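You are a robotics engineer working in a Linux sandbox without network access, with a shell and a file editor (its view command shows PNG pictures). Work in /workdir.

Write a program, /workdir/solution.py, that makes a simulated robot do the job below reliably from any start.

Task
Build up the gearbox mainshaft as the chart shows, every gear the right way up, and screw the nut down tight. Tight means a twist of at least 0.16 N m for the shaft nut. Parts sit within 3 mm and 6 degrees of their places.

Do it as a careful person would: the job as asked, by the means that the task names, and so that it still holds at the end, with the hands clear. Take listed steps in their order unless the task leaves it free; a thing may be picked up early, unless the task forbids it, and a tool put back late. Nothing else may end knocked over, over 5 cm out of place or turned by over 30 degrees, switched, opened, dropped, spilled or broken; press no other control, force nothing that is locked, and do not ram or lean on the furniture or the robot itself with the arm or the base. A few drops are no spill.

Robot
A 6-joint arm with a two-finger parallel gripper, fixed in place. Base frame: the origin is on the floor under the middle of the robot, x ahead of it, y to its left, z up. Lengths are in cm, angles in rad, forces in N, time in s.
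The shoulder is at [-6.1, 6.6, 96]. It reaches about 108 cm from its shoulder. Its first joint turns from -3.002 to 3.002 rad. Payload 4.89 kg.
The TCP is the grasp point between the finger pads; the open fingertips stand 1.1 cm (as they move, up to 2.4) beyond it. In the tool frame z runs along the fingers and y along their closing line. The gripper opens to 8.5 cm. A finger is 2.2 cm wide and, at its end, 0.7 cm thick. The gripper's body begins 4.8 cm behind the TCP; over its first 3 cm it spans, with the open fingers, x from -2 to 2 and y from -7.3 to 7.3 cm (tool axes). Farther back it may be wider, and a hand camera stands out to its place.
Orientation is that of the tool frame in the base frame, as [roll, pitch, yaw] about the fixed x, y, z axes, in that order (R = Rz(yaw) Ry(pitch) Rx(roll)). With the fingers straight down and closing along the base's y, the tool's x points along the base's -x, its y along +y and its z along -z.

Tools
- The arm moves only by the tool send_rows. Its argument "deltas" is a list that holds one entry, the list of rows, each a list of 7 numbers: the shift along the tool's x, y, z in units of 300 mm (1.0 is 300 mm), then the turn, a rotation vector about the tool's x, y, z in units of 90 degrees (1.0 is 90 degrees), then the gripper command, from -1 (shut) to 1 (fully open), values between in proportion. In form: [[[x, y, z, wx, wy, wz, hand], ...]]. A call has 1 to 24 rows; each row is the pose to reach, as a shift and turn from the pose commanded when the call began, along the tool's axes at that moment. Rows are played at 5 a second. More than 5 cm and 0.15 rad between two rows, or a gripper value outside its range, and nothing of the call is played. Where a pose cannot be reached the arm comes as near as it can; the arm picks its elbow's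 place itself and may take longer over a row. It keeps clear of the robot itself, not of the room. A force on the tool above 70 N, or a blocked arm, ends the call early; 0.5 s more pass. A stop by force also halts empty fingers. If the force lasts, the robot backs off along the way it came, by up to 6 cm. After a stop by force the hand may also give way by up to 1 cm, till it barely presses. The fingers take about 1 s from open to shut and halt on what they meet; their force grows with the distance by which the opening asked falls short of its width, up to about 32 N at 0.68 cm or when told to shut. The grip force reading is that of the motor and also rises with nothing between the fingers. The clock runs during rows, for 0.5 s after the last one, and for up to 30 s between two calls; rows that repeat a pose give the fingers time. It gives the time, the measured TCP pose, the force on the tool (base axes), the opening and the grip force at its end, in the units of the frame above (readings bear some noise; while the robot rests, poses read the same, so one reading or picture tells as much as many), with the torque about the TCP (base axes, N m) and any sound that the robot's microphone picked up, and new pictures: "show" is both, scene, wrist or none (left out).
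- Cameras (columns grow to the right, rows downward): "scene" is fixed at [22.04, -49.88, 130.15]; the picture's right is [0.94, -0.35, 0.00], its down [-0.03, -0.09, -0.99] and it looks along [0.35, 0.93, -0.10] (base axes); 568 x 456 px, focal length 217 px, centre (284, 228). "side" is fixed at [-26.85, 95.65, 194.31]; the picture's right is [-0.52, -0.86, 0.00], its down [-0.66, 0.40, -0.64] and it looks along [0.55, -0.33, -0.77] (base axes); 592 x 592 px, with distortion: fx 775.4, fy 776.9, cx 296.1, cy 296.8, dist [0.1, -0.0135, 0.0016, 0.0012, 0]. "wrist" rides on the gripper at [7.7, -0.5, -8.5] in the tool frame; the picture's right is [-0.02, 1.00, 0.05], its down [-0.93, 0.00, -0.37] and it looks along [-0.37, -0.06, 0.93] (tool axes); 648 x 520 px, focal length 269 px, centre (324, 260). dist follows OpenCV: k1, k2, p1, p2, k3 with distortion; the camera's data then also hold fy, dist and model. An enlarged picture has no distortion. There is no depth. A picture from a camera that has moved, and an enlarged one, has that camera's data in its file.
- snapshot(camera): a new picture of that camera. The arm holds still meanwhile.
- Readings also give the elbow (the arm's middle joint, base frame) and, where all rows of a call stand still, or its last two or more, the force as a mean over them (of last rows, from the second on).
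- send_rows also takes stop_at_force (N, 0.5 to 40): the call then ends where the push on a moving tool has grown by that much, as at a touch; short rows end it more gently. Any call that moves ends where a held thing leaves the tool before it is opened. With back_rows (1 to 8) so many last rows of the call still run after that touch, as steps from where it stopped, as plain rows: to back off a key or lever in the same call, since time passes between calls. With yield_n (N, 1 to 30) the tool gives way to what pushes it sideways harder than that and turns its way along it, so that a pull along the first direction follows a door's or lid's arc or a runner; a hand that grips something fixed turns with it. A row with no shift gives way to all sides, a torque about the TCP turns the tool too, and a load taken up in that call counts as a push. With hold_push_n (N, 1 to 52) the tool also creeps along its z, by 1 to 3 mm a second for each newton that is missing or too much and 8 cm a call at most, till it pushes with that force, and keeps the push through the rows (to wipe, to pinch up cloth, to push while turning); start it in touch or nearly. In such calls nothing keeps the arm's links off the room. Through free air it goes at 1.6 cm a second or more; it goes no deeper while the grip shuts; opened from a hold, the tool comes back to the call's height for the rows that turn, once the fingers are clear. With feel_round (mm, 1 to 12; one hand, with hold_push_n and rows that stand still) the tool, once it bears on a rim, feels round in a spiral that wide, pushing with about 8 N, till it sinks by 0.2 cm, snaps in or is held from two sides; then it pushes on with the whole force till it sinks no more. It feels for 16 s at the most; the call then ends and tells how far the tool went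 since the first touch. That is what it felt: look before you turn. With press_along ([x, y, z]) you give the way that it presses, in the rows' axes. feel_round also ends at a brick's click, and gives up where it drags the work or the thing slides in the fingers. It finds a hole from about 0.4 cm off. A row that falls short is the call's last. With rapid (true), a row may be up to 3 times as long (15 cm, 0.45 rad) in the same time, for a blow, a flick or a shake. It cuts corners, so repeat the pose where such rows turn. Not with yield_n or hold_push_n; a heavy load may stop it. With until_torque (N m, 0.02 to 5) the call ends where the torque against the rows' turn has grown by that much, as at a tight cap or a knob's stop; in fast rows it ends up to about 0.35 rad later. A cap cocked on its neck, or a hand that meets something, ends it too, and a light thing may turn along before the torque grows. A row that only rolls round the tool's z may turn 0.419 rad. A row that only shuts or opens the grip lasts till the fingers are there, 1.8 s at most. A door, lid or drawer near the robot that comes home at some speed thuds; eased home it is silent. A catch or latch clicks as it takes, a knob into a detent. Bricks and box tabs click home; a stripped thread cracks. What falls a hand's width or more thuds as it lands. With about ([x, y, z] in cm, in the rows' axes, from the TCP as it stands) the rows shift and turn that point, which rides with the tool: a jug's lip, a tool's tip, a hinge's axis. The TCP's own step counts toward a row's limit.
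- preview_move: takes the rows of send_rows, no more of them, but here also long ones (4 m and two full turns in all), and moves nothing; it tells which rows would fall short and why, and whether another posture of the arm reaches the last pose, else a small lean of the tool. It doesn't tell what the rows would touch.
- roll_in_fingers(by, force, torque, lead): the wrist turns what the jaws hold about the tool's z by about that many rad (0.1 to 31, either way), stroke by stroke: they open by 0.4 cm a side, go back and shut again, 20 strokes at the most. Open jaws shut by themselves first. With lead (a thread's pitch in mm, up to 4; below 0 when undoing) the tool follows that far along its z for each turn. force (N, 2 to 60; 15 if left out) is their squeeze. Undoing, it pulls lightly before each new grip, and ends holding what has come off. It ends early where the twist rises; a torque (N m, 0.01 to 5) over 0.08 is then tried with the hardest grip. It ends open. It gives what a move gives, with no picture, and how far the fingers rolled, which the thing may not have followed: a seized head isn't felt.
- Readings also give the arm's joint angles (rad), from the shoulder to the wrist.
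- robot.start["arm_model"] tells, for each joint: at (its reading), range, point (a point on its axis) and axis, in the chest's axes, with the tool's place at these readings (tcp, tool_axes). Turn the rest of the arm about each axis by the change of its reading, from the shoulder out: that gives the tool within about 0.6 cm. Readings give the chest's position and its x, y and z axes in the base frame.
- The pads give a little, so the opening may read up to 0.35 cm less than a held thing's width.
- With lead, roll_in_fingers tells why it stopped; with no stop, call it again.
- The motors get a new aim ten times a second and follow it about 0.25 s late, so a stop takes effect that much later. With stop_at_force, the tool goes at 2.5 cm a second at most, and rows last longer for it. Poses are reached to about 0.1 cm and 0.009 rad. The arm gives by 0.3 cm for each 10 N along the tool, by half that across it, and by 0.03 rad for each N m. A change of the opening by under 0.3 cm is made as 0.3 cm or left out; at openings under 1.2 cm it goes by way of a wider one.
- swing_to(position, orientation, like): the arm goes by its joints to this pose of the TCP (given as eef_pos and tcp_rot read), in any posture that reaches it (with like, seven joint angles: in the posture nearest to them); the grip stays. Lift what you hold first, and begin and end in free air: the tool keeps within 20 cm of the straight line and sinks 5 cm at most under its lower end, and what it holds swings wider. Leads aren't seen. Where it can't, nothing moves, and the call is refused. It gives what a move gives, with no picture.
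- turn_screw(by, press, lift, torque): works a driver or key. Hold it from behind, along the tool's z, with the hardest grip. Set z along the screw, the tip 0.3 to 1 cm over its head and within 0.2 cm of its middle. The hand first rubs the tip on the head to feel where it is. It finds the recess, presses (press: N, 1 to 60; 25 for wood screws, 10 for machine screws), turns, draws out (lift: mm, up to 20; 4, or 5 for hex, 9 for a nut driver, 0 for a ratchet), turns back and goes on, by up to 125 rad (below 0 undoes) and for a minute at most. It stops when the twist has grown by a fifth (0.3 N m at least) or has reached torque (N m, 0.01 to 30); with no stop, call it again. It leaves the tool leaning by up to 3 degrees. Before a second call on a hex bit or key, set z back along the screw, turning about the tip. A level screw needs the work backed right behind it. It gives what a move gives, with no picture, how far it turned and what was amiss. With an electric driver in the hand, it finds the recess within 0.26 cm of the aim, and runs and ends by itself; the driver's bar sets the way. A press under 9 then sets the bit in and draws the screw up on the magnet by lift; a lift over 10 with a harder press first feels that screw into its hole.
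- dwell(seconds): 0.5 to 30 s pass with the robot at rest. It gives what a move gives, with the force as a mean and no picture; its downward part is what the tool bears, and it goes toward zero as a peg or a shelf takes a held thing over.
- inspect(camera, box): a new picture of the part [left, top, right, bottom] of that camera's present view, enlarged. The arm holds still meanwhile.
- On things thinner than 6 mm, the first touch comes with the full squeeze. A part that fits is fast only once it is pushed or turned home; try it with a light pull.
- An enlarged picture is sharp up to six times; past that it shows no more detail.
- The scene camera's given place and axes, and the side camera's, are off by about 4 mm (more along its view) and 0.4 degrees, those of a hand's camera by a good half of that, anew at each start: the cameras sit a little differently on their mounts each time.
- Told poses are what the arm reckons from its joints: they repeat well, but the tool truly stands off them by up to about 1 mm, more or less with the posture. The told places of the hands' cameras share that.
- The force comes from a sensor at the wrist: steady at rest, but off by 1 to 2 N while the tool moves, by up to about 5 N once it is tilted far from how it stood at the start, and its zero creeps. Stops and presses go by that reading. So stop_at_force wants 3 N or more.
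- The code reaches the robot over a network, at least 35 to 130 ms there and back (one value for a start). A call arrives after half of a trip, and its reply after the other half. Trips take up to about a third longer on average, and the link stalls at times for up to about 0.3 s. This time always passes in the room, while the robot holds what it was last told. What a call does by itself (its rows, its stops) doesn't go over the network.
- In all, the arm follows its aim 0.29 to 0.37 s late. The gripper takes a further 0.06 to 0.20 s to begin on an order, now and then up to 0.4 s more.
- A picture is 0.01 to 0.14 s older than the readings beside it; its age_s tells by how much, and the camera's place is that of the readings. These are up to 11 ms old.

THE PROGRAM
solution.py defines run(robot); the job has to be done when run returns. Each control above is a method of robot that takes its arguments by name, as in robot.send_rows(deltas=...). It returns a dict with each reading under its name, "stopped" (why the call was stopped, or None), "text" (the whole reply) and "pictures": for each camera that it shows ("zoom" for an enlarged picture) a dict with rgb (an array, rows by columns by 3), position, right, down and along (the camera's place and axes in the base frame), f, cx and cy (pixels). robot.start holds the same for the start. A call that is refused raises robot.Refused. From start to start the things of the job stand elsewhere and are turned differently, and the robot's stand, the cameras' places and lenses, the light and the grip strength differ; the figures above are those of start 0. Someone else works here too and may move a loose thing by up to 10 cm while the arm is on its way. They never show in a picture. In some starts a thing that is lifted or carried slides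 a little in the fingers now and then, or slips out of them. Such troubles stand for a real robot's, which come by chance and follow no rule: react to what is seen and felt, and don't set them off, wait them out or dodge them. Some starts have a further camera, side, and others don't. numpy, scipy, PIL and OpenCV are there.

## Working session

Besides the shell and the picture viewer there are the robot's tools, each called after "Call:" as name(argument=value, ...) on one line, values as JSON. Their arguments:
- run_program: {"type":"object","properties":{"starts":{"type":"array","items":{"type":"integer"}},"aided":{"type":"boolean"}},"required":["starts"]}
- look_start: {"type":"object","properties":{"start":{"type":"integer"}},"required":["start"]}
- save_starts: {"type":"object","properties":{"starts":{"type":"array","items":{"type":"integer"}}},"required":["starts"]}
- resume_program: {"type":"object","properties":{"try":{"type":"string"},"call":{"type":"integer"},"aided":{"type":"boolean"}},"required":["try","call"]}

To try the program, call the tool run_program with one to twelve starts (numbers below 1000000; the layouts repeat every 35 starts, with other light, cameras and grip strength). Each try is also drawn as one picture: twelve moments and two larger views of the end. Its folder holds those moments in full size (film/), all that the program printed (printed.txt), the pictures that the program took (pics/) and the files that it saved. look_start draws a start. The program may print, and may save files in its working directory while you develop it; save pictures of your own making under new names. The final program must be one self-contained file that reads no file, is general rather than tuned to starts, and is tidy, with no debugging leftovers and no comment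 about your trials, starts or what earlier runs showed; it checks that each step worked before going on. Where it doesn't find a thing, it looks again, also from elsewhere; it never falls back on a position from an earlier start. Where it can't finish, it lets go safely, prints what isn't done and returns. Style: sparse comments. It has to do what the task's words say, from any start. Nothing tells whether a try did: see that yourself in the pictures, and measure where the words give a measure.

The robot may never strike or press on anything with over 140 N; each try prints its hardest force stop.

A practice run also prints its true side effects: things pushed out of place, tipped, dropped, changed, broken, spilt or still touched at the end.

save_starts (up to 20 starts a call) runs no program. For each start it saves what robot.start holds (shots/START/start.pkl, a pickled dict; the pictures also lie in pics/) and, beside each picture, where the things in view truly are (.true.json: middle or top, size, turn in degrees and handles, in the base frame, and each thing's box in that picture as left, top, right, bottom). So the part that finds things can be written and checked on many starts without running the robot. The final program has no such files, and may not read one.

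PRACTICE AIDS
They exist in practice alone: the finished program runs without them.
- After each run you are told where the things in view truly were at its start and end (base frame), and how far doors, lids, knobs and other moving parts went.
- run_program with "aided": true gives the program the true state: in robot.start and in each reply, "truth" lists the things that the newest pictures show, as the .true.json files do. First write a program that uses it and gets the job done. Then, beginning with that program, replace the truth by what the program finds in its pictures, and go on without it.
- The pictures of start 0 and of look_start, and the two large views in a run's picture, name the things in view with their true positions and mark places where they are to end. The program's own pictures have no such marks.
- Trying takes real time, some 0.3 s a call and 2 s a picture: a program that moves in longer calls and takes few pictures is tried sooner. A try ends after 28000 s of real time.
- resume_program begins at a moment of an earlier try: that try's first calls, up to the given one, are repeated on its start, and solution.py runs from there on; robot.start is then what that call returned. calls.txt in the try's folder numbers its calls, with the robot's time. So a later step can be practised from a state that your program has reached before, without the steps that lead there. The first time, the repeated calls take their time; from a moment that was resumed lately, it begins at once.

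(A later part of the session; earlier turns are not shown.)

```bash
cd /workdir && ls && cat dev/motion.py
```

```text
dev
pics
runs
shots
solution.py
start0
import itertools
import numpy as np
import cv2
from scipy.sparse.csgraph import dijkstra
from scipy.spatial.transform import Rotation as Rot

UP = np.array([0., 0., 1.])
SHOULDER = np.array([6., 0., 96.])
Q_LOW = np.array([-2.9, -1.6, 0.12, -1.1, 0.3, -2.9])
Q_HIGH = np.array([2.9, 1.9, 2.7, 4.7, 2.84, 2.9])


def heading(a):
    return np.array([np.cos(a), np.sin(a), 0.])


def wrap(a):
    return (a + np.pi) % (2 * np.pi) - np.pi


def tool(azimuth, lean=0.):
    """Tool axes with level jaws, the fingers leaning toward the azimuth and the camera behind them."""
    z = np.sin(lean) * heading(azimuth) - np.cos(lean) * UP
    y = heading(azimuth + np.pi / 2)
    return np.column_stack([np.cross(y, z), y, z])


def tip(width):
    """How far the fingertips stand beyond the TCP."""
    return np.sqrt(5.715 ** 2 - (width / 2 - 0.53) ** 2) - 3.27


def radial(p):
    """Azimuth of the arm's plane when its wrist is over p."""
    d = np.asarray(p)[:2] - SHOULDER[:2]
    return np.arctan2(d[1], d[0]) - np.arcsin(min(1., 13.4 / np.hypot(*d)))


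def inverse(p, R):
    """Elbow-up joint angles for a tool pose, or None."""
    z = R[:, 2]
    wrist = p - 24.2 * z
    q1 = radial(wrist)
    u, v = heading(q1), heading(q1 + np.pi / 2)
    n = np.cross(z, v)
    n /= np.linalg.norm(n) + 1e-9
    k = wrist - 10 * n - SHOULDER
    a, b = k @ u, k[2]
    c = (a * a + b * b - 42.5 ** 2 - 39.2 ** 2) / (2 * 42.5 * 39.2)
    if abs(c) > 1:
        return None
    q3 = np.arccos(c)
    q2 = np.arctan2(a, b) - np.arctan2(39.2 * np.sin(q3), 42.5 + 39.2 * c)
    q4 = wrap(q2 + q3 + np.pi / 2 - np.arctan2(n @ u, n[2]) - 1.8) + 1.8
    q6 = np.arctan2(np.cross(R[:, 0], n) @ z, -n @ R[:, 0])
    q = np.array([q1, q2, q3, q4, np.arccos(np.clip(z @ v, -1, 1)), q6])
    return q if np.all((q > Q_LOW) & (q < Q_HIGH)) else None


def forward(q):
    """TCP, tool axes and the links as capsules (end, end, radius)."""
    u, v = heading(q[0]), heading(q[0] + np.pi / 2)
    elbow = SHOULDER + 42.5 * (np.sin(q[1]) * u + np.cos(q[1]) * UP)
    k = elbow + 39.2 * (np.sin(q[1] + q[2]) * u + np.cos(q[1] + q[2]) * UP)
    a = q[1] + q[2] - q[3]
    n = np.cos(a) * u - np.sin(a) * UP
    knee = k + 13.4 * v
    wrist = knee + 10 * n
    z = np.cos(q[4]) * v + np.sin(q[4]) * np.cross(v, n)
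    x = -np.cos(q[5]) * n - np.sin(q[5]) * np.cross(z, n)
    links = [(SHOULDER + 13.8 * v, elbow + 13.8 * v, 6.5), (elbow - 2 * v, elbow + 16 * v, 6.5),
             (elbow + 0.7 * v, k + 0.7 * v, 4.5), (k - 2.5 * v, knee, 4.6),
             (knee - 3 * n, wrist, 4.6), (wrist - 3 * z, wrist + 11 * z, 4.3)]
    return wrist + 24.2 * z, np.column_stack([x, np.cross(z, x), z]), links


def grid(*spans, pitch=0.9):
    axes = [np.linspace(a, b, int(np.ceil(abs(b - a) / pitch)) + 1) for a, b in spans]
    return np.array(list(itertools.product(*axes)))


def hand_points(width, eye, eye_axes):
    """Points on the gripper and its camera, in the tool frame."""
    h, t = width / 2, tip(width)
    back = [(h + 0.75, t, 1.1), (h + 1.3, t - 1.2, 0.7), (h + 1.4, t - 3.5, 1.1), (h + 3.05, t - 4.3, 1.4),
            (h + 3.1, t - 5.4, 1.4), (6.5 + 0.2 * h, -8., 1.4), (4., -9.5, 1.4)]
    knuckle = [(h + 1.4, t - 4.2, 1.95), (1.5, -7., 1.95)]
    finger = [grid((-1.1, 1.1), (h, h + 0.7), (t - 3.75, t), pitch=0.75)]
    for line in (back, knuckle):
        for a, b in zip(line, line[1:]):
            finger += [[(s * x, y, z) for y, z, x in np.linspace(a, b, 4)] for s in (-1, 1)]
    finger = np.vstack(finger)
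    ring = np.arange(16) * np.pi / 8
    body = [np.c_[3.8 * np.cos(ring), 3.8 * np.sin(ring), np.full(16, z)] for z in (-9.6, -11.5, -13.5)]
    cube = eye + grid((-1.3, 1.3), (-1.3, 1.3), (-2.6, 0.), pitch=1.3) @ eye_axes.T
    return np.vstack([finger, finger * [1, -1, 1], *body, cube, np.linspace(eye - [0, 0, 0.8], [3.8, 0, -11.], 5),
                      grid((-1.4, 1.4), (-2., 2.), (-4.8, -4.8)), grid((-5.4, -5.4), (-1.8, 1.8), (-11.7, -7.9))])


class Room:
    """The bench top, upright blocks with round ends standing on it, and the chart."""

    def __init__(self, top):
        self.top = top
        self.blocks = {}
        self.chart = None

    def put(self, key, a, b, radius, top):
        self.blocks[key] = np.r_[a[:2], b[:2], radius, top]

    def distance(self, points, skip=()):
        d = np.full(len(points), 99.) if 'bench' in skip else points[:, 2] - self.top
        rows = [b for key, b in self.blocks.items() if key not in skip and b[5] > points[:, 2].min() - 8]
        if rows:
            B = np.array(rows)
            span = B[:, 2:4] - B[:, :2]
            rel = points[:, None, :2] - B[:, :2]
            along = np.clip((rel * span).sum(-1) / ((span ** 2).sum(-1) + 1e-9), 0, 1)
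            side = np.linalg.norm(rel - along[..., None] * span, axis=-1) - B[:, 4]
            above = points[:, 2:] - B[:, 5]
            gap = np.hypot(np.maximum(side, 0), np.maximum(above, 0)) + np.minimum(np.maximum(side, above), 0)
            d = np.minimum(d, gap.min(1))
        if self.chart is not None:
            d = np.minimum(d, (points @ self.chart[:, :3].T - self.chart[:, 3]).max(1))
        return d

    def put_chart(self, foot, away, half_width):
        across = np.cross(UP, away)
        front = 0.49 * UP - 0.87 * away
        self.chart = np.array([np.r_[n, n @ foot + reach] for n, reach in
                               ((front, 0), (across, half_width), (-across, half_width), (UP, 27.5), (away, 25))])


class Blocked(Exception):
    pass


class Arm:
    def __init__(self, robot):
        self.robot = robot
        self.read(robot.start)
        self.aim = self.p, self.R
        self.opening = min(self.width, 8.5)
        self.load = np.zeros((0, 3))
        camera = robot.start['pictures']['wrist']
        self.eye = self.R.T @ (camera['position'] - self.p)
        self.eye_axes = self.R.T @ np.column_stack([camera['right'], camera['down'], camera['along']])
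        self.shapes = {}
        self.room = None

    def read(self, reply):
        self.reply = reply
        self.p = np.array(reply['eef_pos'], float)
        self.R = Rot.from_euler('xyz', reply['tcp_rot']).as_matrix()
        self.q = np.delete(reply['joint angles'], 2)
        self.force = np.array(reply.get('mean force', reply['contact_force']), float)
        self.width = reply['gripper_width']
        return reply

    def shape(self, width):
        key = round(float(width), 1)
        if key not in self.shapes:
            self.shapes[key] = hand_points(key, self.eye, self.eye_axes)
        return self.shapes[key]

    def clearance(self, q, width, skip=(), load=None):
        """Least distance from the room: of the hand and its load, and of the links less a margin."""
        p, R, links = forward(q)
        points = self.shape(width) if load is None else np.vstack([self.shape(width), load])
        spots = np.vstack([np.linspace(a, b, 12) for a, b, _ in links])
        radii = np.repeat([r for _, _, r in links], 12) + 1.
        return min(self.room.distance(p + points @ R.T, skip).min(), (self.room.distance(spots) - radii).min())

    def send(self, poses, **options):
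        """Plays tool poses; returns False if the call was stopped or fell short."""
        for k in range(0, len(poses), 24):
            p0, R0 = self.aim
            rows = [[*(R0.T @ (p - p0) / 30), *(Rot.from_matrix(R0.T @ R).as_rotvec() / (np.pi / 2)),
                     float(np.clip(self.opening / 4.25 - 1, -1, 1))] for p, R in poses[k:k + 24]]
            reply = self.read(self.robot.send_rows(deltas=[np.array(rows).tolist()], **options))
            self.aim = poses[k:k + 24][-1]
            if reply['stopped'] or 'out of reach' in reply['text']:
                self.aim = self.p, self.R
                return False
        return True

    def line(self, p=None, R=None, step=4., rest=0, **options):
        p0, R0 = self.aim
        p, R = p0 if p is None else np.asarray(p, float), R0 if R is None else R
        turn = Rot.from_matrix(R0.T @ R).as_rotvec()
        n = int(max(np.linalg.norm(p - p0) / step, np.linalg.norm(turn) / 0.13)) + 1
        poses = [(p0 + (p - p0) * s, R0 @ Rot.from_rotvec(turn * s).as_matrix()) for s in np.arange(1, n + 1) / n]
        return self.send(poses + poses[-1:] * rest, **options)

    def jaws(self, width, rest=2):
        self.opening = width
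        return self.line(rest=rest)

    def way_is_free(self, a, b, margin):
        n = int(np.abs((b - a) * [90, 80, 55, 35, 30, 10]).sum() / 2.) + 1
        steps = sorted(range(1, n + 1), key=lambda k: -(k & -k))
        return all(self.clearance(a + (b - a) * k / n, self.width, load=self.load) > margin for k in steps)

    def plan(self, goal):
        """Joint waypoints to the goal: straight if that is free, else by raised and drawn-in poses."""
        start = self.q
        margin = min(2., *(self.clearance(q, self.width, load=self.load) - 0.3 for q in (start, goal)))
        nodes = [start, goal]
        for q in (start, goal, (start + goal) / 2):
            p, R, _ = forward(q)
            for rise, back in itertools.product((0, 6, 14, 24, 34), (0, 10, 22, 36)):
                via = inverse(p + rise * UP - back * heading(q[0]), R)
                if (rise or back) and via is not None and self.clearance(via, self.width, load=self.load) > margin + 0.3:
                    nodes.append(via)
        N = np.array(nodes)
        cost = np.linalg.norm((N[:, None] - N) * [90, 80, 55, 35, 30, 10], axis=-1) + 6
        np.fill_diagonal(cost, 0)
        free = set()
        while True:
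            length, before = dijkstra(cost, indices=0, return_predecessors=True)
            if not np.isfinite(length[1]):
                raise Blocked('no free way for the arm')
            route = [1]
            while route[0]:
                route.insert(0, before[route[0]])
            for i, j in zip(route, route[1:]):
                if (i, j) not in free and not self.way_is_free(N[i], N[j], margin):
                    cost[i, j] = cost[j, i] = np.inf
                    break
                free.add((i, j))
            else:
                return N[route]

    def travel(self, p, R, rest=1, **options):
        goal = inverse(p, R)
        if goal is None:
            raise Blocked('pose out of reach')
        if np.linalg.norm(self.p - self.aim[0]) > 0.15:
            self.aim = self.p, self.R
        route, poses = self.plan(goal), []
        for a, b in zip(route, route[1:]):
            fine = [forward(a + (b - a) * s)[:2] for s in np.linspace(0, 1, 9)]
            n = int(8 * max(max(np.linalg.norm(f[0] - g[0]) / 4.3, Rot.from_matrix(f[1].T @ g[1]).magnitude() / 0.13)
                            for f, g in zip(fine, fine[1:]))) + 1
            poses += [forward(a + (b - a) * min(k, n) / n)[:2] for k in range(1, n + 2)]
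        return self.send(poses[:-1] + [(p, R)] * rest, **options)
```

```bash
cd /workdir && cat dev/dbg.py dev/exp2.py && cat dev/u.py dev/meas.py
```

```text
def say(A, tag=''):
    r = A.reply
    skip = ('clock','eef_pos','tcp_rot','contact_force','wrist_torque','gripper_width','grasp_force','joint angles','elbow','chest position','chest axes','mean force',"joints allow a turn about the tool's z of")
    print('%6.1f' % r['clock'], tag, '| p', A.p, 'err', (A.p - A.aim[0]).round(2), 'rerr', Rot.from_matrix(A.R @ A.aim[1].T).as_rotvec().round(3), 'F', A.force.round(1), 'T', r['wrist_torque'], 'w', A.width, 'g', r['grasp_force'], (r['stopped'] or '')[:90], [l for l in r['text'].split('\n') if l.split(':')[0] not in skip])

def proj(c, P):
    d = np.asarray(P, float) - c['position']
    z = d @ c['along']
    return c['cx'] + c['f'] * (d @ c['right']) / z, c['cy'] + c['f'] * (d @ c['down']) / z
def zoom_at(robot, name, c, P, half):
    u, v = proj(c, P)
    H, W = c['rgb'].shape[:2]
    d = (np.array(P) - c['position']) @ c['along']
    h = min(half / d * c['f'], H / 2 - 1); w = h * W / H
    u = np.clip(u, w, W - w); v = np.clip(v, h, H - h)
    return robot.inspect(camera=name, box=[int(u - w), int(v - h), int(u + w), int(v + h)])

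# name, grip width, pad corner above the part's foot, height, radius, seat, contact middle above foot
ORDER = [('large bearing', 5.8, .15, 1.4, 2.9, 4.4, .8), ('thrust washer', 4.8, -.5, .4, 2.4, 5.8, .2), ('gear bush', 3.4, .5, 3.4, 1.7, 6.2, 1.9), ('first gear', 4.5, 2.45, 3.4, 4.55, 6.2, 2.9), ('baulk ring', 5.3, .1, .8, 2.65, 8.75, .5),
  ('synchro hub', 6.4, .15, 1.8, 3.2, 9.3, 1.), ('baulk ring', 5.3, .1, .8, 2.65, 10.8, .5), ('gear bush', 3.4, .9, 3.4, 1.7, 10.8, 2.2), ('second gear', 7.85, .5, 3.4, 3.95, 10.8, 1.9), ('thrust washer', 4.8, -.5, .4, 2.4, 14.2, .2),
  ('third gear', 7.05, .15, 2.2, 3.55, 14.6, .7), ('wide spacer', 3.2, .15, 1.6, 1.6, 16.8, .9), ('fourth gear', 6.05, .15, 2.2, 3.05, 18.4, .7), ('blue shim', 3.8, -.4, .4, 1.9, 20.6, .2), ('small bearing', 4.7, .15, 1.2, 2.35, 21., .7), ('narrow spacer', 2.8, .15, 1.0, 1.4, 22.2, .6),
  ('fifth gear', 5.05, .15, 2.2, 2.55, 23.2, .7), ('lock washer', 3.0, -.3, .4, 1.5, 25.4, .2), ('nut', 2.6, .2, 1.2, 1.4, 25.8, .7)]

def settle(A, p, R, tries=2, **kw):
    for _ in range(tries):
        e = p - A.p; E = R @ A.R.T
        if np.linalg.norm(e) < .03 and Rot.from_matrix(E).magnitude() < .004: break
        A.line(A.aim[0] + e, E @ A.aim[1], rest=1, **kw)

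def run(robot):
    A = Arm(robot); T = 73.72
    side = robot.start['pictures']['side']
    room = A.room = Room(T)
    S = np.array([62.25, 51.51, T]); TOP = T + 27.7
    room.put('shaft', S, S, 1.35, TOP - 13); room.put('shaft2', S, S, 1.15, TOP - 5.5); room.put('shaft3', S, S, .8, TOP); room.put('collar', S, S, 3.7, T + 3.0)
    d = np.array([-.635, .772, 0]); e = np.array([.772, .635, 0])
    for k in (-4, 0, 4): room.put('plate%d' % k, S + k * e - 6 * d, S + k * e + 6 * d, 2, T + (1.2 if k else .6))
    room.put_chart(np.array([75.1, 70, T]), e, 21.5)
    room.put('rail', [31.5, 75.6], [49, 86], .7, T + 1.2); room.put('rail2', [76, 19], [81, 23], .7, T + 1.2)
    things = [dict(name=t['name'], P=np.r_[t['centre'][:2], t['foot_top_z'][0] - .08], r=t['size'][0] / 2, h=t['size'][2]) for t in robot.start['truth']]
    things += [dict(name='fifth gear', P=np.array([78.5, 30.4, T]), r=2.55, h=2.2), dict(name='lock washer', P=np.array([78.6, 21.05, T + 1.2]), r=1.5, h=.4), dict(name='nut', P=np.array([67.85, 15.0, T]), r=1.4, h=1.2)]
    for k, t in enumerate(things): room.put(k, t['P'], t['P'], t['r'], t['P'][2] + t['h'])
    def held_truth(tag, name, held):
        P = A.p + A.R @ held
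        t = min((t for t in A.reply['truth'] if t['name'] == name), key=lambda t: np.linalg.norm(t['centre'] - P), default=None)
        if t: print('      truth', tag, 'dev', (np.array(t['centre']) - [0, 0, t['size'][2] / 2 + .08] - P).round(2), 'tilt', t['tilt'], 'foot', round(t['foot_top_z'][0] - 73.8, 1))
    for n, (name, gw, low, h, rad, seat, mid) in enumerate(ORDER[:NPARTS]):
      for attempt in range(2):
        k = [k for k, t in enumerate(things) if t['name'] == name and k in room.blocks][0]
        P = things[k]['P']; w_open = min(gw + 1.2, 8.5); best = None
        for lean in np.radians([0, 15, 25, 30, 35, 38, 40, 42, 44, 46]):
            hh = mid - low
            ahead = (min(hh / max(np.tan(lean), 1e-3), 2.2 * np.cos(lean)) - hh * np.tan(lean)) / 2
            def pose(P, az):
                R = tool(az, lean); return P + low * UP - ahead * heading(az) - R @ [1.1, 0, tip(gw)], R
            pts = A.shape(gw); pts = pts[pts[:, 2] < -4.7]
            p, R = pose(S + seat * UP, radial(S))
            cs = min(room.distance(p + z * UP + pts @ R.T).min() for z in np.arange(0, 24, 1.))
            if cs < .2: continue
            for da in np.radians(np.arange(-120, 121, 10)):
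                p, R = pose(P, radial(P) + da)
                qs = [inverse(p + d * UP, R) for d in (0, 3, 6)]
                if any(q is None for q in qs): continue
                c = min(A.clearance(q, w_open, skip=(k, 'bench')) for q in qs)
                cb = (p + pts @ R.T)[:, 2].min() - T
                sc = min(c, cb, 1.5) + 1.5 * min(cs, .9) - 0.15 * abs(da) - lean * .2
                if best is None or sc > best[0]: best = (sc, c, cb, cs, p, R, lean, da)
        _, c, cb, cs, p, R, lean, da = best
        print('=====', n + 1, name, 'clear %.2f bench %.2f shaft %.2f lean %.0f da %.0f' % (c, cb, cs, np.degrees(lean), np.degrees(da)))
        A.opening = w_open; A.load = np.zeros((0, 3))
        A.travel(p + 5 * UP, R); settle(A, p + 5 * UP, R)
        A.line(A.aim[0] - 4.3 * UP, step=2.5, rest=1); settle(A, p + .7 * UP, R)
        A.line(A.aim[0] - .7 * UP, step=.4, rest=1, stop_at_force=8); say(A, 'down')
        A.jaws(0, rest=2); say(A, 'shut')
        del room.blocks[k]
        held = A.R.T @ (P - A.p)
        ring = np.array([heading(a) * rad for a in np.arange(12) * np.pi / 6]); A.load = (P + ring - A.p) @ A.R
        A.line(A.aim[0] + 5 * UP, step=2, rest=2, show='wrist'); say(A, 'lifted'); held_truth('lifted', name, held)
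        c = A.reply['pictures']['wrist']
        R = tool(radial(S), lean)
        over = S * [1, 1, 0] + (TOP + 2.5) * UP - R @ held
        if A.width > 1: A.travel(over, R, rest=1)
        if A.width < 1:
            say(A, 'LOST'); A.jaws(8); r = zoom_at(robot, 'side', side, S + 15 * UP, 40)
            t = min((t for t in r['truth'] if t['name'] == name and np.hypot(*(t['centre'] - S)[:2]) > 3), key=lambda t: np.linalg.norm(t['centre'] - P)); print(t)
            P = things[k]['P'] = np.r_[t['centre'][:2], t['foot_top_z'][0] - .08]; room.put(k, P, P, rad, P[2] + h)
            continue
        A.line(A.aim[0] - 2 * UP, rest=1); settle(A, over - 2 * UP, R); 
        A.line(rest=2, show='wrist'); say(A, 'above'); held_truth('above', name, held); f0 = A.force
        zoom_at(robot, 'wrist', A.reply['pictures']['wrist'], A.p + A.R @ held, 3.5)
        goal = T + seat + max(0, -low) * 1.0
        for z in (TOP - 3, TOP - 8, TOP - 15, goal + .3, goal - .3):
            now = (A.p + A.R @ held)[2]
            if z < goal - .31 or (goal - .2 < z < goal + .29): continue
            for again in range(3):
                ok = A.line(A.aim[0] - ((A.p + A.R @ held)[2] - z) * UP, step=.5, rest=2, stop_at_force=6)
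                f = A.force - f0
                say(A, '  to %.1f at %.2f off %s df %s' % (z - T, (A.p + A.R @ held)[2] - T, (A.p + A.R @ held - S)[:2].round(2), f.round(1)))
                if np.hypot(*f[:2]) > 1.5: A.line(A.aim[0] + .015 * f * [1, 1, 0], rest=1)
                if ok or z < goal or A.width < 1: break
        A.jaws(w_open, rest=1); say(A, 'open')
        r = zoom_at(robot, 'side', side, S + (seat + 5) * UP, 10)
        print([(t['name'], (np.array(t['centre'][:2]) - S[:2]).round(1).tolist(), round(t['foot_top_z'][0] - 73.8, 1), t['tilt']) for t in r['truth'] if np.hypot(*(t['centre'][:2] - S[:2])) < 3 and t['name'] == name], 'want', seat)
        A.line(A.aim[0] - 7 * R[:, 2], step=2, rest=1, show='wrist'); say(A, 'left')
        room.put(('stack', n), S, S, rad, T + seat + h)
        break
import json, numpy as np, cv2, sys
sys.path.insert(0,'/workdir/dev')
from base import *
def load(path):
    path=path.replace('.png','').replace('.json','')
    c=json.load(open(path+'.json'))
    for k in ('position','right','down','along'): c[k]=np.array(c[k])
    c['rgb']=cv2.imread(path+'.png')[...,::-1].copy()
    return c
def tri(obs):
    A=np.zeros((3,3));b=np.zeros(3)
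    for c,u,v in obs:
        d=ray(c,u,v);d/=np.linalg.norm(d);M=np.eye(3)-np.outer(d,d);A+=M;b+=M@c['position']
    return np.linalg.solve(A,b)
def montage(files,out,cols=3,scale=1.0):
    ims=[cv2.imread(f) if isinstance(f,str) else f for f in files]
    ims=[cv2.resize(i,None,fx=scale,fy=scale,interpolation=cv2.INTER_AREA) for i in ims]
    h=max(i.shape[0] for i in ims);w=max(i.shape[1] for i in ims)
    M=np.zeros((h*((len(ims)+cols-1)//cols),w*cols,3),np.uint8)
    for k,i in enumerate(ims):
        M[k//cols*h:k//cols*h+i.shape[0],k%cols*w:k%cols*w+i.shape[1]]=i
        if isinstance(files[k],str): cv2.putText(M,files[k].split('/')[-1][:-4],(k%cols*w+3,k//cols*h+14),0,0.5,(0,255,255),1)
    cv2.imwrite(out,M)
if __name__=='__main__':
    montage(sys.argv[4:],sys.argv[1],int(sys.argv[2]),float(sys.argv[3]))
import sys; sys.path.insert(0,'dev')
from u import *
from scipy.optimize import least_squares, minimize
from scipy import ndimage as ndi
R='runs/005_start0/pics/'
def polar(c,C,rs,n=120,g=None):
    a=np.arange(n)*2*np.pi/n
    P=np.array(C)+np.stack([np.outer(rs,np.cos(a)),np.outer(rs,np.sin(a)),np.zeros((len(rs),n))],-1)
    u,v=proj(c,P)
    return cv2.remap(cv2.GaussianBlur(c['rgb'],(0,0),0.8).astype(np.float32),(u-0.5).astype(np.float32),(v-0.5).astype(np.float32),cv2.INTER_LINEAR)
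def prof(c,C,rs):
    I=np.sqrt(polar(c,C,rs)+4); G=np.linalg.norm(np.gradient(I,axis=0),axis=-1)
    return np.minimum(G,0.6).mean(1)
def centre(c,C,r0,r1,span=0.5):
    rs=np.arange(r0,r1,0.02); C=np.array(C,float)
    f=lambda d:-np.sum(prof(c,C+[d[0],d[1],0],rs)**3)
    best=min([(f((x,y)),x,y) for x in np.arange(-span,span,0.05) for y in np.arange(-span,span,0.05)])
    d=minimize(f,best[1:],method='Nelder-Mead',options=dict(initial_simplex=np.array(best[1:])+np.array([[0,0],[.03,0],[0,.03]]))).x
    return C+[d[0],d[1],0]
if __name__=='__main__':
  T=73.8
  L=[('107','large bearing',[56.7,78.2,T+1.4],3.1),('112','thrust',[34.2,77.3,75.4],2.6),('116','bush',[27.3,81.5,T+3.4],1.9),('121','first',[73,39.7,T+3.4],2.4),('126','baulk',[45.5,73.6,T+.8],2.8),('130','hub',[47.6,64.7,T+1.8],3.4),('135','second',[61.9,32.8,T+3.4],2.5),('139','third',[89,44,T+2.2],2.3),('144','fourth',[61,65.2,T+2.2],2.3),('149','shim',[46.6,84.7,75.4],2.1),('153','narrow',[37.9,70.9,T+1],1.6),('158','fifth',(1713-1458,943-780,T+2.2),1.8),('162','lock',(232,1294-1170,75.4),1.6),('167','nut',(656-486,1333-1170,T+1.2),1.0)]
  from scipy.signal import find_peaks
  for f,n,C,r1 in L:
    c=load(R+f+'_zoom')
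    if isinstance(C,tuple): C=onz(c,C[0]/.75,C[1]/.75,C[2])
    C2=centre(c,C,0.6,r1)
    rs=np.arange(0.5,r1,0.01);p=prof(c,C2,rs);k,_=find_peaks(p,prominence=0.02)
    print(n,np.round(C,2),(C2-C).round(2),[(round(float(rs[i]),2),round(float(p[i]),2)) for i in k])
  obs=[]
  for f,u,v in (('003',737-486,186),('006',1712-1458,209),('010',1198-972,578-390),('012',228,992-780),('016',1684-1458,990-780),('018',716-486,1382-1170),('021',1688-1458,1368-1170)):
    c=load(R+f+'_zoom'); C=centre(c,onz(c,u/.75,v/.75,101.4),0.3,0.52,0.1); obs.append((c,*proj(c,C)))
    rs=np.arange(0.3,0.9,0.005);p=prof(c,C,rs);k,_=find_peaks(p,prominence=0.02)
    print(f,C.round(2),[(round(float(rs[i]),3),round(float(p[i]),2)) for i in k])
  print(tri(obs))
```

View /workdir/start0/pics/000_wrist.png

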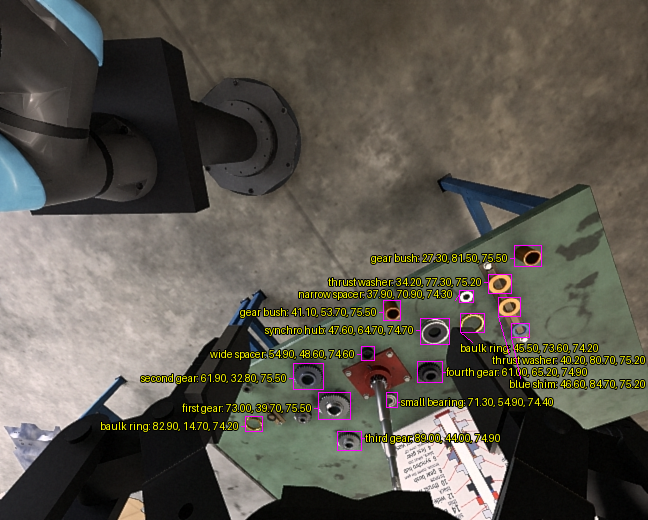

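View /workdir/start0/pics/000_scene.png

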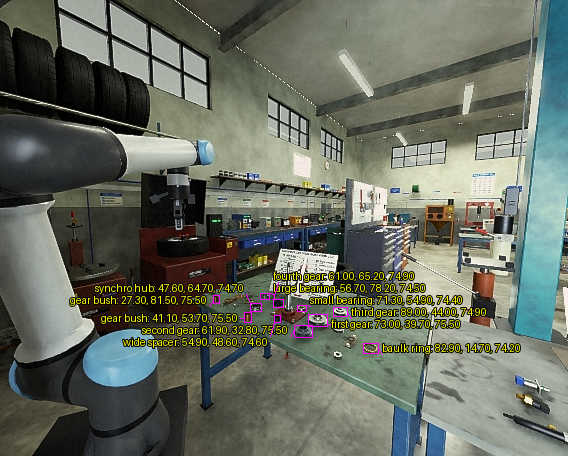

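```bash
cd /workdir && ls runs/007_start0/pics | head -200 | tr '\n' ' '; cat dev/base.py; ls pics; ls shots/0 shots/0/pics
```

```text
000_scene.json 000_scene.png 000_side.json 000_side.png 000_wrist.json 000_wrist.png 011_wrist.json 011_wrist.png 017_wrist.json 017_wrist.png 018_zoom.json 018_zoom.png 028_zoom.json 028_zoom.png 029_wrist.json 029_wrist.png 040_wrist.json 040_wrist.png 045_wrist.json 045_wrist.png 046_zoom.json 046_zoom.png 057_zoom.json 057_zoom.png 058_wrist.json 058_wrist.png 069_wrist.json 069_wrist.png 075_wrist.json 075_wrist.png 076_zoom.json 076_zoom.png 086_zoom.json 086_zoom.png 087_wrist.json 087_wrist.png 097_wrist.json 097_wrist.png 103_wrist.json 103_wrist.png 105_zoom.json 105_zoom.png 114_zoom.json 114_zoom.png 115_wrist.json 115_wrist.png 124_wrist.json 124_wrist.png 129_wrist.json 129_wrist.png 131_zoom.json 131_zoom.png 139_zoom.json 139_zoom.png 140_wrist.json 140_wrist.png 150_wrist.json 150_wrist.png 156_wrist.json 156_wrist.png 157_zoom.json 157_zoom.png 165_zoom.json 165_zoom.png 166_wrist.json 166_wrist.png 176_wrist.json 176_wrist.png 182_wrist.json 182_wrist.png 183_zoom.json 183_zoom.png 191_zoom.json 191_zoom.png 192_wrist.json 192_wrist.png 202_wrist.json 202_wrist.png 205_wrist.json 205_wrist.png 206_zoom.json 206_zoom.png 214_zoom.json 214_zoom.png 215_wrist.json 215_wrist.png 225_wrist.json 225_wrist.png 230_wrist.json 230_wrist.png 231_zoom.json 231_zoom.png 239_zoom.json 239_zoom.png 240_wrist.json 240_wrist.png 250_wrist.json 250_wrist.png 253_wrist.json 253_wrist.png 254_zoom.json 254_zoom.png 261_zoom.json 261_zoom.png 262_wrist.json 262_wrist.png 271_wrist.json 271_wrist.png 277_wrist.json 277_wrist.png 278_zoom.json 278_zoom.png 289_zoom.json 289_zoom.png 290_wrist.json 290_wrist.png 300_wrist.json 300_wrist.png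 305_wrist.json 305_wrist.png 306_zoom.json 306_zoom.png 313_zoom.json 313_zoom.png 314_wrist.json 314_wrist.png 323_wrist.json 323_wrist.png 329_wrist.json 329_wrist.png 330_zoom.json 330_zoom.png 337_zoom.json 337_zoom.png 338_wrist.json 338_wrist.png 348_wrist.json 348_wrist.png 353_wrist.json 353_wrist.png 354_zoom.json 354_zoom.png 359_zoom.json 359_zoom.png 360_wrist.json 360_wrist.png 370_wrist.json 370_wrist.png 375_wrist.json 375_wrist.png 376_zoom.json 376_zoom.png 383_zoom.json 383_zoom.png 384_wrist.json 384_wrist.png 393_wrist.json 393_wrist.png 398_wrist.json 398_wrist.png 399_zoom.json 399_zoom.png 406_zoom.json 406_zoom.png 407_wrist.json 407_wrist.png 416_wrist.json 416_wrist.png 421_wrist.json 421_wrist.png 422_zoom.json 422_zoom.png 432_zoom.json 432_zoom.png 433_wrist.json 433_wrist.png 440_wrist.json 440_wrist.png 445_wrist.json 445_wrist.png 446_zoom.json 446_zoom.png 451_zoom.json 451_zoom.png 452_wrist.json 452_wrist.png import numpy as np, pickle, cv2
from scipy.spatial.transform import Rotation as Rot

def Rm(rpy): return Rot.from_euler('xyz', rpy).as_matrix()
def Rz(a): return Rot.from_euler('z', a).as_matrix()
def Ry(a): return Rot.from_euler('y', a).as_matrix()
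def tool(az, tilt=0.0, flip=False):
    """fingers lean by tilt toward azimuth az; camera below/behind unless flip"""
    R = Rz(az) @ Ry(-tilt) @ np.diag([-1., 1, -1])
    return R @ Rz(np.pi) if flip else R

class Arm:
    def __init__(s, robot):
        s.r = robot; s.take(robot.start); s.hand = 1.0
        s.cp, s.cR = s.p.copy(), s.R.copy()
    def take(s, r):
        if 'eef_pos' in r:
            s.last = r; s.p = np.array(r['eef_pos'], float); s.R = Rm(r['tcp_rot'])
            s.F = np.array(r['contact_force']); s.w = r['gripper_width']; s.q = np.array(r['joint angles'])
        if 'truth' in r: s.truth = r['truth']
        return r
    def swing(s, p, R, like=None):
        kw = {} if like is None else dict(like=list(map(float, like)))
        r = s.take(s.r.swing_to(position=list(map(float, p)), orientation=list(map(float, Rot.from_matrix(R).as_euler('xyz'))), **kw))
        s.cp, s.cR = np.array(p, float), R.copy()
        return r
    def go(s, p=None, R=None, hand=None, step=4.0, rstep=0.14, hold=0, **kw):
        p = s.cp if p is None else np.array(p, float); R = s.cR if R is None else R
        if hand is not None: s.hand = hand
        p0, R0 = s.cp.copy(), s.cR.copy()
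        rv = Rot.from_matrix(R0.T @ R).as_rotvec()
        n = max(1, int(np.ceil(max(np.linalg.norm(p - p0) / step, np.linalg.norm(rv) / rstep))))
        way = [(p0 + (p - p0) * k / n, R0 @ Rot.from_rotvec(rv * k / n).as_matrix()) for k in range(1, n + 1)] + [(p, R)] * hold
        while way:
            part, way = way[:24], way[24:]
            rows = [list(map(float, np.r_[s.cR.T @ (a - s.cp) / 30, Rot.from_matrix(s.cR.T @ B).as_rotvec() / (np.pi / 2), s.hand])) for a, B in part]
            r = s.take(s.r.send_rows(deltas=[rows], **kw))
            if r['stopped']:
                s.cp, s.cR = s.p.copy(), s.R.copy()
                break
            s.cp, s.cR = part[-1]
        return r
    def say(s, tag=''):
        r = s.last
        print(tag, '| p', s.p, 'err', (s.p - s.cp).round(2), 'rerr', Rot.from_matrix(s.R @ s.cR.T).as_rotvec().round(4), 'F', s.F, 'T', r['wrist_torque'], 'w', s.w, 'g', r['grasp_force'], 'q', s.q, 'stop', r['stopped'], [l for l in r['text'].split('\n') if l.split(':')[0] not in ('clock','eef_pos','tcp_rot','contact_force','wrist_torque','gripper_width','grasp_force','joint angles','elbow','chest position','chest axes')])
    def cam(s, name):
        return s.r.snapshot(camera=name)['pictures'][name]
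    def zoom_at(s, name, c, P, half):
        u, v = proj(c, P)
        H, W = c['rgb'].shape[:2]
        d = (np.array(P) - c['position']) @ c['along']
        h = half / d * c['f']; w = h * W / H
        u = np.clip(u, w, W - w); v = np.clip(v, h, H - h)
        return s.take(s.r.inspect(camera=name, box=[int(u - w), int(v - h), int(u + w), int(v + h)]))['pictures']['zoom']

def proj(c, P):
    d = np.asarray(P, float) - c['position']
    z = d @ c['along']
    return c['cx'] + c['f'] * (d @ c['right']) / z, c['cy'] + c['f'] * (d @ c['down']) / z
def ray(c, u, v):
    return np.multiply.outer((np.asarray(u) - c['cx']) / c['f'], c['right']) + np.multiply.outer((np.asarray(v) - c['cy']) / c['f'], c['down']) + np.array(c['along'])
def onz(c, u, v, z):
    d = ray(c, u, v)
    return np.array(c['position']) + d * ((z - c['position'][2]) / d[..., 2])[..., None]

def ik(p, R, flipped=False):
    z = R[:, 2]; W = np.asarray(p) - 24.2 * z - [6, 0, 96]
    r = np.hypot(W[0], W[1])
    if r < 15: return None
    q1 = np.arctan2(W[1], W[0]) - np.arcsin(13.4 / r)
    u = np.array([np.cos(q1), np.sin(q1), 0]); v = np.array([-u[1], u[0], 0])
    n = np.cross(z, v); n /= np.linalg.norm(n)
    q6 = np.arccos(z @ v)
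    if flipped: n, q6 = -n, -q6
    K = W - 10 * n
    a, b = K @ u, K[2]
    c = (a * a + b * b - 42.5 ** 2 - 39.2 ** 2) / (2 * 42.5 * 39.2)
    if abs(c) > 1: return None
    q4 = np.arccos(c)
    q2 = np.arctan2(a, b) - np.arctan2(39.2 * np.sin(q4), 42.5 + 39.2 * c)
    q5 = (q2 + q4 + np.pi / 2 - np.arctan2(n @ u, n[2]) + 1.335) % (2 * np.pi) - 1.335
    q7 = np.arctan2(np.cross(-n, R[:, 0]) @ z, -n @ R[:, 0])
    return np.array([q1, q2, 0, q4, q5, q6, q7])
def tip(w): return 1.1 + np.sqrt(5.715 ** 2 - (3.72 - (8.5 - w) / 2) ** 2) - 4.339
def hand_for(w): return float(np.clip(w / 4.25 - 1, -1, 1))
def camto(P, dist, az, tilt, flip=False):
    R = tool(az, tilt, flip)
    look = R @ np.array([-0.37, -0.06, 0.93])
    return np.array(P) - look * dist - R @ np.array([7.7, -0.5, -8.5]), R
def radial(P): return np.arctan2(P[1], P[0] - 6) - np.arcsin(13.4 / np.hypot(P[0] - 6, P[1]))
m.png
m2.png
m_side0.png
m_side1.png
m_side2.png
m_wrist0.png
m_wrist1.png
m_wrist2.png
shots/0:
pics
start.pkl

shots/0/pics:
000_scene.json
000_scene.png
000_scene.true.json
000_side.json
000_side.png
000_side.true.json
000_wrist.json
000_wrist.png
000_wrist.true.json
```

```bash
cd /workdir && P=runs/007_start0/pics; python3 dev/u.py pics/m.png 4 0.7 $P/{017,045,075,103,129,156,182,205,230,253,277,305}_wrist.png; python3 dev/u.py pics/m2.png 4 0.7 $P/{018,046,076,105,131,157,183,206,231,254,278,306,330,354,376,399}_zoom.png
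```

```text
(no output)
```

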